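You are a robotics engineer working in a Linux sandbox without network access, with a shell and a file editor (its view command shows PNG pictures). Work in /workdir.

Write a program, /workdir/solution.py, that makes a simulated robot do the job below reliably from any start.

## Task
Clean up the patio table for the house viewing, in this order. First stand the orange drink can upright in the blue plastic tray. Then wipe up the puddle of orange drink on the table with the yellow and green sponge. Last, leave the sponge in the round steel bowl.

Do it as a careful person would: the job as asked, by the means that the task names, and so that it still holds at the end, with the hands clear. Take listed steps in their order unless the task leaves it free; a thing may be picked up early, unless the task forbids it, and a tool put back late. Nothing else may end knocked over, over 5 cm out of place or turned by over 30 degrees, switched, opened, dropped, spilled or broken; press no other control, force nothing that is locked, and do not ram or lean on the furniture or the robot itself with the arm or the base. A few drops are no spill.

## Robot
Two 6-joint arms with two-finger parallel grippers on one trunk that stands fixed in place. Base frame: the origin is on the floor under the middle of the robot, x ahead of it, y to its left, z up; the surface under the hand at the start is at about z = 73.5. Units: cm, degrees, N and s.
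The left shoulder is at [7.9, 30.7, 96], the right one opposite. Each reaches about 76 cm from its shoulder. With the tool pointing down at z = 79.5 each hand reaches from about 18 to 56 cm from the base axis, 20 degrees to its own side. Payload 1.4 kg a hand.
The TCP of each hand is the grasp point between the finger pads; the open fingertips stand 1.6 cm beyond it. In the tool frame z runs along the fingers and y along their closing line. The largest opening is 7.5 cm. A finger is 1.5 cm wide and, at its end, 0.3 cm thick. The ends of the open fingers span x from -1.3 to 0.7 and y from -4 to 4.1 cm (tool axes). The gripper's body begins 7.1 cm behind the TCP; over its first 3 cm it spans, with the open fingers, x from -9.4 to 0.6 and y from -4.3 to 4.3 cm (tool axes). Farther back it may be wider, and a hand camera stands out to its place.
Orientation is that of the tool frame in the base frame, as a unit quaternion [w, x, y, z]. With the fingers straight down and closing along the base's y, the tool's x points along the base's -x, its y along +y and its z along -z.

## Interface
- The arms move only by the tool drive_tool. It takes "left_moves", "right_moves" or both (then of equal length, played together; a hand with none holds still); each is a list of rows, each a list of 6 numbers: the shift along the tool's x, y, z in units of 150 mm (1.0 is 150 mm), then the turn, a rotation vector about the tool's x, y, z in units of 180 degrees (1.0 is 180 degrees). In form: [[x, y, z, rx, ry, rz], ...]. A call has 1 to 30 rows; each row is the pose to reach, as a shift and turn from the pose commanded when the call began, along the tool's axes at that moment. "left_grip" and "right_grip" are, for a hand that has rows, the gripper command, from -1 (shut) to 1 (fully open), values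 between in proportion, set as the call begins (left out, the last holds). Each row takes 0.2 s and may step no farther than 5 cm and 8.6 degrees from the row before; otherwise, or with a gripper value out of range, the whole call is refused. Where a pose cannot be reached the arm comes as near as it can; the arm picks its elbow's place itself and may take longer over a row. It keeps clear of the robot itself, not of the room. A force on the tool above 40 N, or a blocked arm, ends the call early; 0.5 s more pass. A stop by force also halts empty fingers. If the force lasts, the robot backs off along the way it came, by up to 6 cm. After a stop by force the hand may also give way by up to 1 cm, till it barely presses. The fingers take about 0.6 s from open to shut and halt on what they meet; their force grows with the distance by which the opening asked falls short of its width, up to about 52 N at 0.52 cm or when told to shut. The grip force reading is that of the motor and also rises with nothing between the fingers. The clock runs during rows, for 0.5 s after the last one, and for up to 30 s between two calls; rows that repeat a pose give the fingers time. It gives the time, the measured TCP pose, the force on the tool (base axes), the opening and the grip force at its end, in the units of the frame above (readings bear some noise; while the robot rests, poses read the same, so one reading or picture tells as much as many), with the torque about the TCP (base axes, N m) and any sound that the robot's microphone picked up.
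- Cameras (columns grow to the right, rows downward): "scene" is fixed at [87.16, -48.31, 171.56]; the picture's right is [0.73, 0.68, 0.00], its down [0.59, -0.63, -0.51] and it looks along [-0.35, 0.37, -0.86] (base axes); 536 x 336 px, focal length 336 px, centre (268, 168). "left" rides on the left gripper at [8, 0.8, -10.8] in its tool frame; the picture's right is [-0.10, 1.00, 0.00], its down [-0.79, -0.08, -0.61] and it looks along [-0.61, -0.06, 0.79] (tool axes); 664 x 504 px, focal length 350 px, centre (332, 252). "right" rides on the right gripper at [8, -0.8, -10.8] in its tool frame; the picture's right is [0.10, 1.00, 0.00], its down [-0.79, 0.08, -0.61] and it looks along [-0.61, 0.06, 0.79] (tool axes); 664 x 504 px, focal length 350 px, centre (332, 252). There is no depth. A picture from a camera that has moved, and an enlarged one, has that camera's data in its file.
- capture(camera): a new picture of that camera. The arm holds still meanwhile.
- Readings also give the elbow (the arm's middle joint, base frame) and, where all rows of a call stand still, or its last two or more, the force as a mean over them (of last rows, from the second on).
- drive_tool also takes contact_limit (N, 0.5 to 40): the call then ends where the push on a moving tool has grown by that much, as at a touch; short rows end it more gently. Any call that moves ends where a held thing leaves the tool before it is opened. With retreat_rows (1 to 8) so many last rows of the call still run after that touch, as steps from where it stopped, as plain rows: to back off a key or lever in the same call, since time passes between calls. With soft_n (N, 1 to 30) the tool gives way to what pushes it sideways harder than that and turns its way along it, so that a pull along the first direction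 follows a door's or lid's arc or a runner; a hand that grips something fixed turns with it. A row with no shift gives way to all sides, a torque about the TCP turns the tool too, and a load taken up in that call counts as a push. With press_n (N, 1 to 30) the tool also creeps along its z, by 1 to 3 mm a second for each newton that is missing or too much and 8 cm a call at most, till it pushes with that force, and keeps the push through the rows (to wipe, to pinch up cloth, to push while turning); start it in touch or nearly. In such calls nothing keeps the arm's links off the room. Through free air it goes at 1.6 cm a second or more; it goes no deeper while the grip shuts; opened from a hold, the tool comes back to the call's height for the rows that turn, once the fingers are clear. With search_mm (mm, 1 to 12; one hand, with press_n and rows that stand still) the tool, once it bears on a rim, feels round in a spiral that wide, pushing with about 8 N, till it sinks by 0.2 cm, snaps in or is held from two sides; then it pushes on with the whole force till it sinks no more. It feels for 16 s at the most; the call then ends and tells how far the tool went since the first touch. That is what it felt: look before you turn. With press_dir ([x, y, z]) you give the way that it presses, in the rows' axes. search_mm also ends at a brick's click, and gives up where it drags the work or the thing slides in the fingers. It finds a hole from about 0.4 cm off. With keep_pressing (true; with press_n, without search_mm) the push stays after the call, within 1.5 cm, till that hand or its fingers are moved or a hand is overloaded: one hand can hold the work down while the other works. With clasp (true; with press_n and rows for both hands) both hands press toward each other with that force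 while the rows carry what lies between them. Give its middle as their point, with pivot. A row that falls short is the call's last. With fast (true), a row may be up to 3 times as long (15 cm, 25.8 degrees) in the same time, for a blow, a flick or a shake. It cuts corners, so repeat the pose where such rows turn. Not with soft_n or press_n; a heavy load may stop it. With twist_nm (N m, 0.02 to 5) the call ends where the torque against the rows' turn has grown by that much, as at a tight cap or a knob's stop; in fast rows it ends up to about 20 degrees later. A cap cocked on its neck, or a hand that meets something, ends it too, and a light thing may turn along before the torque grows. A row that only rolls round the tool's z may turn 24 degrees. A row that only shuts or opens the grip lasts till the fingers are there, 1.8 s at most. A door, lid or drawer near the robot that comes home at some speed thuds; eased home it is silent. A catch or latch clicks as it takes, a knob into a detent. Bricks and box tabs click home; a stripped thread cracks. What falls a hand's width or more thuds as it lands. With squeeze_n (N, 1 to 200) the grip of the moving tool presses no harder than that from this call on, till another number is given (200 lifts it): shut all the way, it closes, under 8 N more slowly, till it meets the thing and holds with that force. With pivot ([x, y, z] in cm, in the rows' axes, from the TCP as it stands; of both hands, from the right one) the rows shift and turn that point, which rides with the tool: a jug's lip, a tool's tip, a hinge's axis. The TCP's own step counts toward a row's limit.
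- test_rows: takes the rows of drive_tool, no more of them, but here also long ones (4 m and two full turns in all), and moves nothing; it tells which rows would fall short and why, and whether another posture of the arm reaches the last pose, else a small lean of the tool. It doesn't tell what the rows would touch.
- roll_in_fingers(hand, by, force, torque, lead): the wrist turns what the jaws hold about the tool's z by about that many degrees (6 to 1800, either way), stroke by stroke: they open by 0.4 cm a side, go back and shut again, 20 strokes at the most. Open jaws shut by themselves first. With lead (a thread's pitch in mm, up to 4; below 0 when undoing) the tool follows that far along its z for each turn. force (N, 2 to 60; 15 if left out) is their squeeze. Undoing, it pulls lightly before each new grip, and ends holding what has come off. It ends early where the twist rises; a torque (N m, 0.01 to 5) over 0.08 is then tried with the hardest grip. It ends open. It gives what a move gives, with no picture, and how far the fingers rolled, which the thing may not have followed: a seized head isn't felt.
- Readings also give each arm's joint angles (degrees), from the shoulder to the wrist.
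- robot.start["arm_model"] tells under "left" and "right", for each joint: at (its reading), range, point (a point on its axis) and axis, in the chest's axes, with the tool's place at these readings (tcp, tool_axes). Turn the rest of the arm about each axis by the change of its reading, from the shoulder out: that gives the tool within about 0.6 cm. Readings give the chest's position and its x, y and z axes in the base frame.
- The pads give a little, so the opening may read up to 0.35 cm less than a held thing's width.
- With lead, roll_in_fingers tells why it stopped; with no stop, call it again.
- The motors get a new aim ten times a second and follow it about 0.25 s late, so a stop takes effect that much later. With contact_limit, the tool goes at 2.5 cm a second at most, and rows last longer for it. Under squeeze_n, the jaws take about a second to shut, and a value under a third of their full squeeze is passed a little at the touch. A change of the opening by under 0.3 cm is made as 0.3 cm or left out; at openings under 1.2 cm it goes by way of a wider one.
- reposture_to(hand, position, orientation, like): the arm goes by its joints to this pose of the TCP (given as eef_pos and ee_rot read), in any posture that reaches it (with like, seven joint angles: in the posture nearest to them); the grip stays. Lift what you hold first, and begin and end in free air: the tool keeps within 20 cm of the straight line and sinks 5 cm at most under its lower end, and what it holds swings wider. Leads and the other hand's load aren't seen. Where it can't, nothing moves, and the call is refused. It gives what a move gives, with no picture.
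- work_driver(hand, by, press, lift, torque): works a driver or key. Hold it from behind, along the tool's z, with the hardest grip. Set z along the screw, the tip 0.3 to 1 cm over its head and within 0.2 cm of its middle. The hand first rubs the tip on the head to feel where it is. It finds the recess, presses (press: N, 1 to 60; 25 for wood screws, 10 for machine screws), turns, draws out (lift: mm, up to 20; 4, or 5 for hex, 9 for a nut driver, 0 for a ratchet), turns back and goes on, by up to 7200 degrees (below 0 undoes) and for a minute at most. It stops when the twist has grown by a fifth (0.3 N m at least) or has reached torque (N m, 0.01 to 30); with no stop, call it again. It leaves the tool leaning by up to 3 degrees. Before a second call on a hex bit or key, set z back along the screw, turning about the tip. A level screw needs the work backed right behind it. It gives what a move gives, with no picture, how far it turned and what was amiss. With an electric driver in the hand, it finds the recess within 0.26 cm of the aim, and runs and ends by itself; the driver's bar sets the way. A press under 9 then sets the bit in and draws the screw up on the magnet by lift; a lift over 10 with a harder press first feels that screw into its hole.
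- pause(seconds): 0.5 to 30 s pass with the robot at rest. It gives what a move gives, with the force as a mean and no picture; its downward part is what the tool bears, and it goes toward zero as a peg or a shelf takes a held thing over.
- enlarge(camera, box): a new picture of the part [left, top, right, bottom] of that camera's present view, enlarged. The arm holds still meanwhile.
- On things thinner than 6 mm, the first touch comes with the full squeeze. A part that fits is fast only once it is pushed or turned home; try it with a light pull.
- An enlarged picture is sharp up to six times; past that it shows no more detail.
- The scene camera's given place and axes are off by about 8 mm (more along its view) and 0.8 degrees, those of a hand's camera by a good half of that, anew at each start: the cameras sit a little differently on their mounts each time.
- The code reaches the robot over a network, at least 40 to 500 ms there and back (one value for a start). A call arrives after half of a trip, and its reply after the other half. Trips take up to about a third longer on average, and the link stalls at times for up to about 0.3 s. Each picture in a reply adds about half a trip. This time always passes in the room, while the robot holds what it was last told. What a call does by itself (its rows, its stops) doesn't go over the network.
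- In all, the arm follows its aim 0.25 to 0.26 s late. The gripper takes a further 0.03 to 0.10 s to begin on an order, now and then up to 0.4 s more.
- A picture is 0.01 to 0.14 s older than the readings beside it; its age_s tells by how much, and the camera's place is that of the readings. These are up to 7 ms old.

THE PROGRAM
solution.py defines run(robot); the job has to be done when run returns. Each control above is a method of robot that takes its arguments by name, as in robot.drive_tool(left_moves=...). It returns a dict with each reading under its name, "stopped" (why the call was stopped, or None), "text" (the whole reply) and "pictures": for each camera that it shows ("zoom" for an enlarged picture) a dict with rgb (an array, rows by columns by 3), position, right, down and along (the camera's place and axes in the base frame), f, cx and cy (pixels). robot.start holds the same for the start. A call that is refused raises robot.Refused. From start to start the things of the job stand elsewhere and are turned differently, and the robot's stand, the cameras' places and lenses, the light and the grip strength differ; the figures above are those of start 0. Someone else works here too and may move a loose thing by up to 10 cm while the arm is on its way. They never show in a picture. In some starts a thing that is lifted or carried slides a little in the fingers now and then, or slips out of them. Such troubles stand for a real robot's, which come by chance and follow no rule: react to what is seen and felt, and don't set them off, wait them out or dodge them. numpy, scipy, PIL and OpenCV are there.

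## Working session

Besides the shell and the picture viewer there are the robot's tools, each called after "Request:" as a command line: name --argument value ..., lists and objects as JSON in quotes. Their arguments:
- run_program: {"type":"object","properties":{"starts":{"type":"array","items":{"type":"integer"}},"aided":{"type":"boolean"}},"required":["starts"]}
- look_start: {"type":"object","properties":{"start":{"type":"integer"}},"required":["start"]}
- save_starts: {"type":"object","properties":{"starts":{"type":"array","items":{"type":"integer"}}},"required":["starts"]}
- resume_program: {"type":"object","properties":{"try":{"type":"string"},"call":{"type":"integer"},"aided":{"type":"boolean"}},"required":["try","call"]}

Start 0 reads:
t: 0.0
left_eef_pos: [29.75, 40.77, 98.93]
left_ee_rot: [-0.001, -0.002, 1.0, 0.007]
left_ft_force: [-0.7, 0.1, -0.2]
left_wrist_torque: [0.01, 0.01, 0.0]
left_grip_width: 7.5
left_grasp_force: 0.0
left_joint angles: [-20.5, 6.2, 0.0, 96.0, 77.7, 90.8, -20.4]
left_elbow: [10.49, 31.7, 122.19]
right_eef_pos: [29.3, -26.27, 102.01]
right_ee_rot: [0.0, 0.0, 1.0, 0.004]
right_ft_force: [-0.4, -0.9, 0.1]
right_wrist_torque: [0.0, 0.0, 0.01]
right_grip_width: 7.5
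right_grasp_force: 0.1
right_joint angles: [7.4, 2.1, 0.0, 93.3, 84.6, 89.5, 7.4]
right_elbow: [8.99, -29.61, 122.4]
chest position: [-0.02, -0.01, 96.01]
chest axes: [[1.0, 0.0, 0.0], [0.0, 1.0, 0.0], [0.0, 0.0, 1.0]]
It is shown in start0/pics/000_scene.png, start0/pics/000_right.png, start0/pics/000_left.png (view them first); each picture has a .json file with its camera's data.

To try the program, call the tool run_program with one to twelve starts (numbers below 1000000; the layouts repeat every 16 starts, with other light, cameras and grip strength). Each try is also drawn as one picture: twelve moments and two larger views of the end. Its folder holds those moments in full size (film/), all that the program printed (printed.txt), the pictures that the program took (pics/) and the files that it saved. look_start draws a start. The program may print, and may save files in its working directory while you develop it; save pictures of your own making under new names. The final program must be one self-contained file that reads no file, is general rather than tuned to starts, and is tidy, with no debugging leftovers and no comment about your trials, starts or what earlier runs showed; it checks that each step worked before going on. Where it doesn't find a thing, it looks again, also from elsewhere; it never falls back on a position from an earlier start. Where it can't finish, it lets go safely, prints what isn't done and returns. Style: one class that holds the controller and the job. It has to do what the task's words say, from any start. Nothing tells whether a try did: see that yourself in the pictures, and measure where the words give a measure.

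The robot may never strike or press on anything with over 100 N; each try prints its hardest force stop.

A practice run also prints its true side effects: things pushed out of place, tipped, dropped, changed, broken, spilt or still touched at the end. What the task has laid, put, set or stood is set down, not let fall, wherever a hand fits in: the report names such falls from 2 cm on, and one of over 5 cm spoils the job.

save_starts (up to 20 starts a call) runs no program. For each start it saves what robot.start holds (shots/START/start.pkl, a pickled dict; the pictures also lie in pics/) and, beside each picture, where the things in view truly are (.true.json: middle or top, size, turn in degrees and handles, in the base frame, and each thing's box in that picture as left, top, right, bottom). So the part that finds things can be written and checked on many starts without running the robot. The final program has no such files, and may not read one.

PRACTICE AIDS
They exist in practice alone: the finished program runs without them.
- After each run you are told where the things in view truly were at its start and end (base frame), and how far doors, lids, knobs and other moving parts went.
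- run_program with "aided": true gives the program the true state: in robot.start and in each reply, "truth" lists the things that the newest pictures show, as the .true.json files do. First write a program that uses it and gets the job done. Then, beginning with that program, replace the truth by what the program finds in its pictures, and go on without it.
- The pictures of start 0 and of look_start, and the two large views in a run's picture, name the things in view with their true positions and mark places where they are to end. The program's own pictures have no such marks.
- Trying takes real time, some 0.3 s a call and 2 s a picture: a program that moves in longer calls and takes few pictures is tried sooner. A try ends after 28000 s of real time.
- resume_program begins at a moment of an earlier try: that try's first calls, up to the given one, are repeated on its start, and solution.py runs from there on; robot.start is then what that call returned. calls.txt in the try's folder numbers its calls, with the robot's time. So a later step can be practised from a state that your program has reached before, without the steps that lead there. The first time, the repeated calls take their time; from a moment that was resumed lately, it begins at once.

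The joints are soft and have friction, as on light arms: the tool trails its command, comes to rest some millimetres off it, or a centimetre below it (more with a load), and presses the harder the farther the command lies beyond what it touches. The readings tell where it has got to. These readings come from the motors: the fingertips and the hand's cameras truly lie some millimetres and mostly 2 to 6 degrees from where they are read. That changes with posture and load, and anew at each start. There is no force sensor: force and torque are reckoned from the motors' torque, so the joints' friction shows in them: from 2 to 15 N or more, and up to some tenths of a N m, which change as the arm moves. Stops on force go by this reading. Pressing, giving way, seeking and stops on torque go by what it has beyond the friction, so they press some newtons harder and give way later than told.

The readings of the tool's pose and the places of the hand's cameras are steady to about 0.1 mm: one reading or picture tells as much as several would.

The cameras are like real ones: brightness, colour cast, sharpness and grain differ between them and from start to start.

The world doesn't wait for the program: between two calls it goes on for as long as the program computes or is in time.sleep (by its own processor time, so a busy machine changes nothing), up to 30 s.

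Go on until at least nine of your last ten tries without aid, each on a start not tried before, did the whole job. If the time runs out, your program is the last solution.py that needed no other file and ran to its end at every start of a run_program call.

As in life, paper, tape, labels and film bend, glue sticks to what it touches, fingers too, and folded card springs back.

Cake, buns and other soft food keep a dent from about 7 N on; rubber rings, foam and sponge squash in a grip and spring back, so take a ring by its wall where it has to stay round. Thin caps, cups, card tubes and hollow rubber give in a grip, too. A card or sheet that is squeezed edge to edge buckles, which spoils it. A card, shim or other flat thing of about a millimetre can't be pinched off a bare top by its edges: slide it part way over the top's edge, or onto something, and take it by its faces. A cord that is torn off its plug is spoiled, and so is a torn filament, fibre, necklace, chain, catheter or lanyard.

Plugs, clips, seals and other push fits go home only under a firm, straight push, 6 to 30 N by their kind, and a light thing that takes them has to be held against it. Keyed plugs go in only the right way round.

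```bash
cd /workdir; ls -laR . | head -50; cat start0/pics/*.json; nproc; python3 -c "import cv2, scipy, numpy; print(cv2.__version__, scipy.__version__, numpy.__version__)"
```

```text
.:
total 16
drwxr-xr-x  4 agent agent 4096 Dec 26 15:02 .
drwxr-xr-x 22 root  root  4096 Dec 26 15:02 ..
drwxr-xr-x  2 agent agent 4096 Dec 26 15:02 pics
drwxr-xr-x  3 agent agent 4096 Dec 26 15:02 start0

./pics:
total 8
drwxr-xr-x 2 agent agent 4096 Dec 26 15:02 .
drwxr-xr-x 4 agent agent 4096 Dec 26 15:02 ..

./start0:
total 12
drwxr-xr-x 3 agent agent 4096 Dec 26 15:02 .
drwxr-xr-x 4 agent agent 4096 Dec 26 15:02 ..
drwxr-xr-x 2 agent agent 4096 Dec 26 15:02 pics

./start0/pics:
total 1220
drwxr-xr-x 2 agent agent   4096 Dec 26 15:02 .
drwxr-xr-x 3 agent agent   4096 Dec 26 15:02 ..
-rw-r--r-- 1 agent agent    197 Jan  1  1970 000_left.json
-rw-r--r-- 1 agent agent 426567 Jan  1  1970 000_left.png
-rw-r--r-- 1 agent agent    195 Jan  1  1970 000_right.json
-rw-r--r-- 1 agent agent 499581 Jan  1  1970 000_right.png
-rw-r--r-- 1 agent agent    194 Jan  1  1970 000_scene.json
-rw-r--r-- 1 agent agent 297658 Jan  1  1970 000_scene.png
{"position": [21.66, 41.45, 109.83], "right": [0.0928, 0.9955, 0.0153], "down": [0.7887, -0.0829, 0.6092], "along": [0.6077, -0.0445, -0.7929], "f": 350.1, "cx": 332.0, "cy": 252.0, "age_s": 0.025}{"position": [21.43, -27.24, 112.72], "right": [-0.0994, 0.995, 0.0104], "down": [0.7876, 0.0724, 0.6119], "along": [0.6081, 0.069, -0.7908], "f": 350.1, "cx": 332.0, "cy": 252.0, "age_s": 0.034}{"position": [87.16, -48.31, 171.56], "right": [0.7301, 0.6833, 0.0], "down": [0.589, -0.6294, -0.5069], "along": [-0.3464, 0.3701, -0.862], "f": 335.5, "cx": 268.0, "cy": 168.0, "age_s": 0.067}2
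4.12.0 1.16.1 2.3.5
```

View /workdir/start0/pics/000_scene.png

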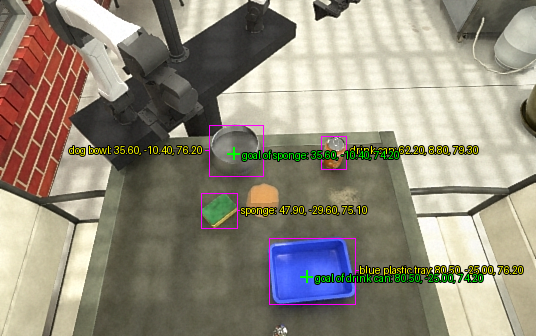

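View /workdir/start0/pics/000_right.png

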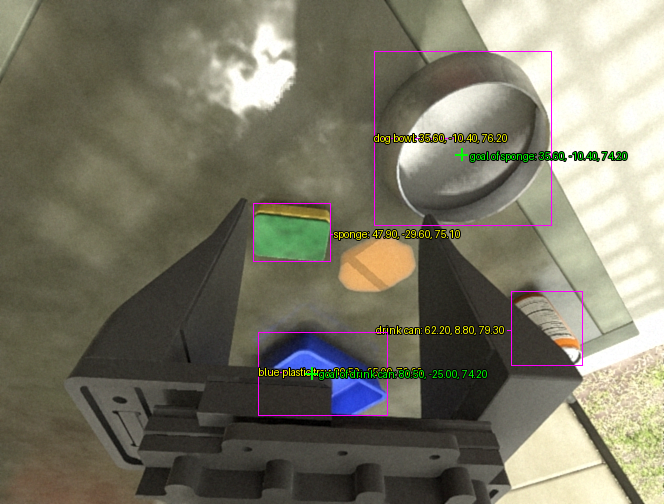

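View /workdir/start0/pics/000_left.png

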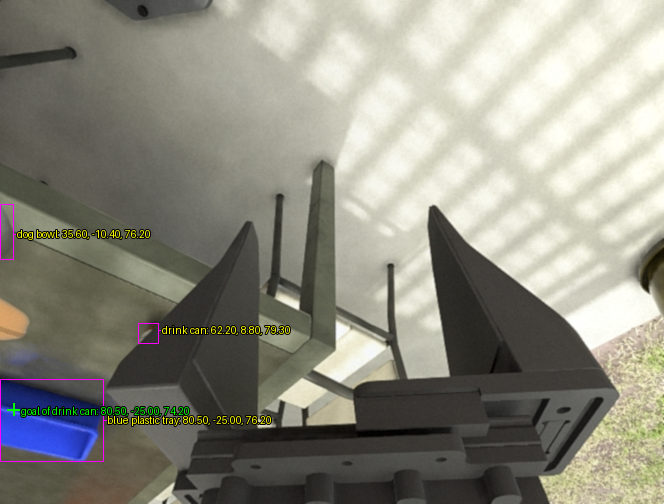

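Request:
save_starts --starts '[0,1,2,3,4,5,6,7,8,9,10,11,12,13,14,15]'

```text
shots/0: start.pkl, pics/000_scene.true.json, pics/000_right.true.json, pics/000_left.true.json
shots/1: start.pkl, pics/000_scene.true.json, pics/000_right.true.json, pics/000_left.true.json
shots/2: start.pkl, pics/000_scene.true.json, pics/000_right.true.json, pics/000_left.true.json
shots/3: start.pkl, pics/000_scene.true.json, pics/000_right.true.json, pics/000_left.true.json
shots/4: start.pkl, pics/000_scene.true.json, pics/000_right.true.json, pics/000_left.true.json
shots/5: start.pkl, pics/000_scene.true.json, pics/000_right.true.json, pics/000_left.true.json
shots/6: start.pkl, pics/000_scene.true.json, pics/000_right.true.json, pics/000_left.true.json
shots/7: start.pkl, pics/000_scene.true.json, pics/000_right.true.json, pics/000_left.true.json
shots/8: start.pkl, pics/000_scene.true.json, pics/000_right.true.json, pics/000_left.true.json
shots/9: start.pkl, pics/000_scene.true.json, pics/000_right.true.json, pics/000_left.true.json
shots/10: start.pkl, pics/000_scene.true.json, pics/000_right.true.json, pics/000_left.true.json
shots/11: start.pkl, pics/000_scene.true.json, pics/000_right.true.json, pics/000_left.true.json
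shots/12: start.pkl, pics/000_scene.true.json, pics/000_right.true.json, pics/000_left.true.json
shots/13: start.pkl, pics/000_scene.true.json, pics/000_right.true.json, pics/000_left.true.json
shots/14: start.pkl, pics/000_scene.true.json, pics/000_right.true.json, pics/000_left.true.json
shots/15: start.pkl, pics/000_scene.true.json, pics/000_right.true.json, pics/000_left.true.json
```

```bash
cd /workdir; ls shots/0 shots/0/pics; cat shots/0/pics/000_scene.true.json; python3 -c "
import pickle, pprint
d=pickle.load(open('shots/0/start.pkl','rb'))
for k,v in d.items():
    if k=='pictures':
        for c,p in v.items(): print(c,{a:(b.shape if hasattr(b,'shape') else b) for a,b in p.items()})
    else: print(k, v)
"
python3 -c "
from PIL import Image
for part in range(4):
    W=Image.new('RGB',(536*3,336*3))
    W=Image.new('RGB',(804*2,504*2))
    for i in range(4):
        s=part*4+i
        im=Image.open(f'shots/{s}/pics/000_scene.png').resize((804,504),Image.LANCZOS)
        W.paste(im,((i%2)*804,(i//2)*504))
    W.save(f'/tmp/m{part}.png')
"
```

```text
shots/0:
pics
start.pkl

shots/0/pics:
000_left.json
000_left.png
000_left.true.json
000_right.json
000_right.png
000_right.true.json
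000_scene.json
000_scene.png
000_scene.true.json
{"time_s": 0.0, "things": [{"name": "drink can", "centre": [62.2, 8.8, 79.3], "size": [6.6, 6.6, 11.5], "yaw": 50.0, "tilt": 0, "foot_top_z": [73.5, 85.0], "box": [321, 136, 346, 169]}, {"name": "blue plastic tray", "centre": [80.5, -25.0, 76.2], "size": [21.0, 15.0, 5.5], "yaw": -132.0, "tilt": 0, "foot_top_z": [73.5, 79.0], "box": [269, 238, 355, 304]}, {"name": "sponge", "centre": [47.9, -29.6, 75.1], "corners": [[44.4, -33.8, 73.8], [50.4, -34.4, 73.8], [51.3, -25.5, 75.2], [45.3, -24.9, 73.8]], "top_z": 76.7, "box": [201, 193, 237, 228]}, {"name": "dog bowl", "centre": [35.6, -10.4, 76.2], "size": [19.0, 19.0, 5.5], "yaw": -129.0, "tilt": 0, "foot_top_z": [73.5, 79.0], "box": [209, 125, 263, 176]}]}stopped None
text t: 0.0
left_eef_pos: [29.75, 40.77, 98.93]
left_ee_rot: [-0.001, -0.002, 1.0, 0.007]
left_ft_force: [-0.7, 0.1, -0.2]
left_wrist_torque: [0.01, 0.01, 0.0]
left_grip_width: 7.5
left_grasp_force: 0.0
left_joint angles: [-20.5, 6.2, 0.0, 96.0, 77.7, 90.8, -20.4]
left_elbow: [10.49, 31.7, 122.19]
right_eef_pos: [29.3, -26.27, 102.01]
right_ee_rot: [0.0, 0.0, 1.0, 0.004]
right_ft_force: [-0.4, -0.9, 0.1]
right_wrist_torque: [0.0, 0.0, 0.01]
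right_grip_width: 7.5
right_grasp_force: 0.1
right_joint angles: [7.4, 2.1, 0.0, 93.3, 84.6, 89.5, 7.4]
right_elbow: [8.99, -29.61, 122.4]
chest position: [-0.02, -0.01, 96.01]
chest axes: [[1.0, 0.0, 0.0], [0.0, 1.0, 0.0], [0.0, 0.0, 1.0]]
t 0.0
left_eef_pos [29.75, 40.77, 98.93]
left_ee_rot [-0.001, -0.002, 1.0, 0.007]
left_ft_force [-0.7, 0.1, -0.2]
left_wrist_torque [0.01, 0.01, 0.0]
left_grip_width 7.5
left_grasp_force 0.0
left_joint angles [-20.5, 6.2, 0.0, 96.0, 77.7, 90.8, -20.4]
left_elbow [10.49, 31.7, 122.19]
right_eef_pos [29.3, -26.27, 102.01]
right_ee_rot [0.0, 0.0, 1.0, 0.004]
right_ft_force [-0.4, -0.9, 0.1]
right_wrist_torque [0.0, 0.0, 0.01]
right_grip_width 7.5
right_grasp_force 0.1
right_joint angles [7.4, 2.1, 0.0, 93.3, 84.6, 89.5, 7.4]
right_elbow [8.99, -29.61, 122.4]
chest position [-0.02, -0.01, 96.01]
chest axes [[1.0, 0.0, 0.0], [0.0, 1.0, 0.0], [0.0, 0.0, 1.0]]
scene {'position': (3,), 'right': (3,), 'down': (3,), 'along': (3,), 'f': 335.5, 'cx': 268.0, 'cy': 168.0, 'age_s': 0.067, 'rgb': (336, 536, 3)}
right {'position': (3,), 'right': (3,), 'down': (3,), 'along': (3,), 'f': 350.1, 'cx': 332.0, 'cy': 252.0, 'age_s': 0.034, 'rgb': (504, 664, 3)}
left {'position': (3,), 'right': (3,), 'down': (3,), 'along': (3,), 'f': 350.1, 'cx': 332.0, 'cy': 252.0, 'age_s': 0.025, 'rgb': (504, 664, 3)}
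arm_model {'left': {'at': [-20.54, 6.19, 0.0, 95.97, 77.66, 90.78, -20.38], 'range': [[-148.0, 173.0], [-88.0, 118.0], [0.0, 0.0], [2.0, 175.0], [-88.0, 88.0], [2.0, 178.0], [-118.0, 118.0]], 'point': [[6.0, 30.0, -4.09], [7.87, 30.7, 0.0], [7.87, 30.7, 0.0], [10.54, 31.7, 26.25], [34.15, 40.55, 26.95], [37.87, 41.94, 19.56], [34.16, 40.61, 16.02]], 'axis': [[0.0, 0.0, -1.0], [-0.3509, 0.9364, 0.0], [0.0, 0.0, 0.0], [-0.3509, 0.9364, 0.0], [-0.3509, 0.9364, 0.0], [0.9364, 0.3509, 0.0031], [0.0019, -0.0137, 0.9999]], 'slides': [False, False, False, False, False, False, False], 'tcp': [29.74, 40.77, 2.93], 'tool_axes': [[-1.0, -0.003, 0.0018], [-0.0029, 0.9999, 0.0138], [-0.0019, 0.0137, -0.9999]]}, 'right': {'at': [7.39, 2.15, 0.0, 93.28, 84.55, 89.49, 7.37], 'range': [[-148.0, 173.0], [-88.0, 118.0], [0.0, 0.0], [2.0, 175.0], [-88.0, 88.0], [2.0, 178.0], [-118.0, 118.0]], 'point': [[6.0, -30.0, -4.09], [7.98, -29.74, 0.0], [7.98, -29.74, 0.0], [8.96, -29.61, 26.38], [33.72, -26.4, 30.04], [37.64, -25.9, 22.64], [33.72, -26.37, 19.11]], 'axis': [[0.0, 0.0, 1.0], [-0.1286, 0.9917, 0.0], [0.0, 0.0, 0.0], [-0.1286, 0.9917, 0.0], [-0.1286, 0.9917, 0.0], [-0.9917, -0.1286, -0.0003], [-0.0008, 0.0088, -1.0]], 'slides': [False, False, False, False, False, False, False], 'tcp': [29.31, -26.26, 6.01], 'tool_axes': [[-1.0, -0.0003, 0.0008], [-0.0003, 1.0, 0.0088], [-0.0008, 0.0088, -1.0]]}}
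```

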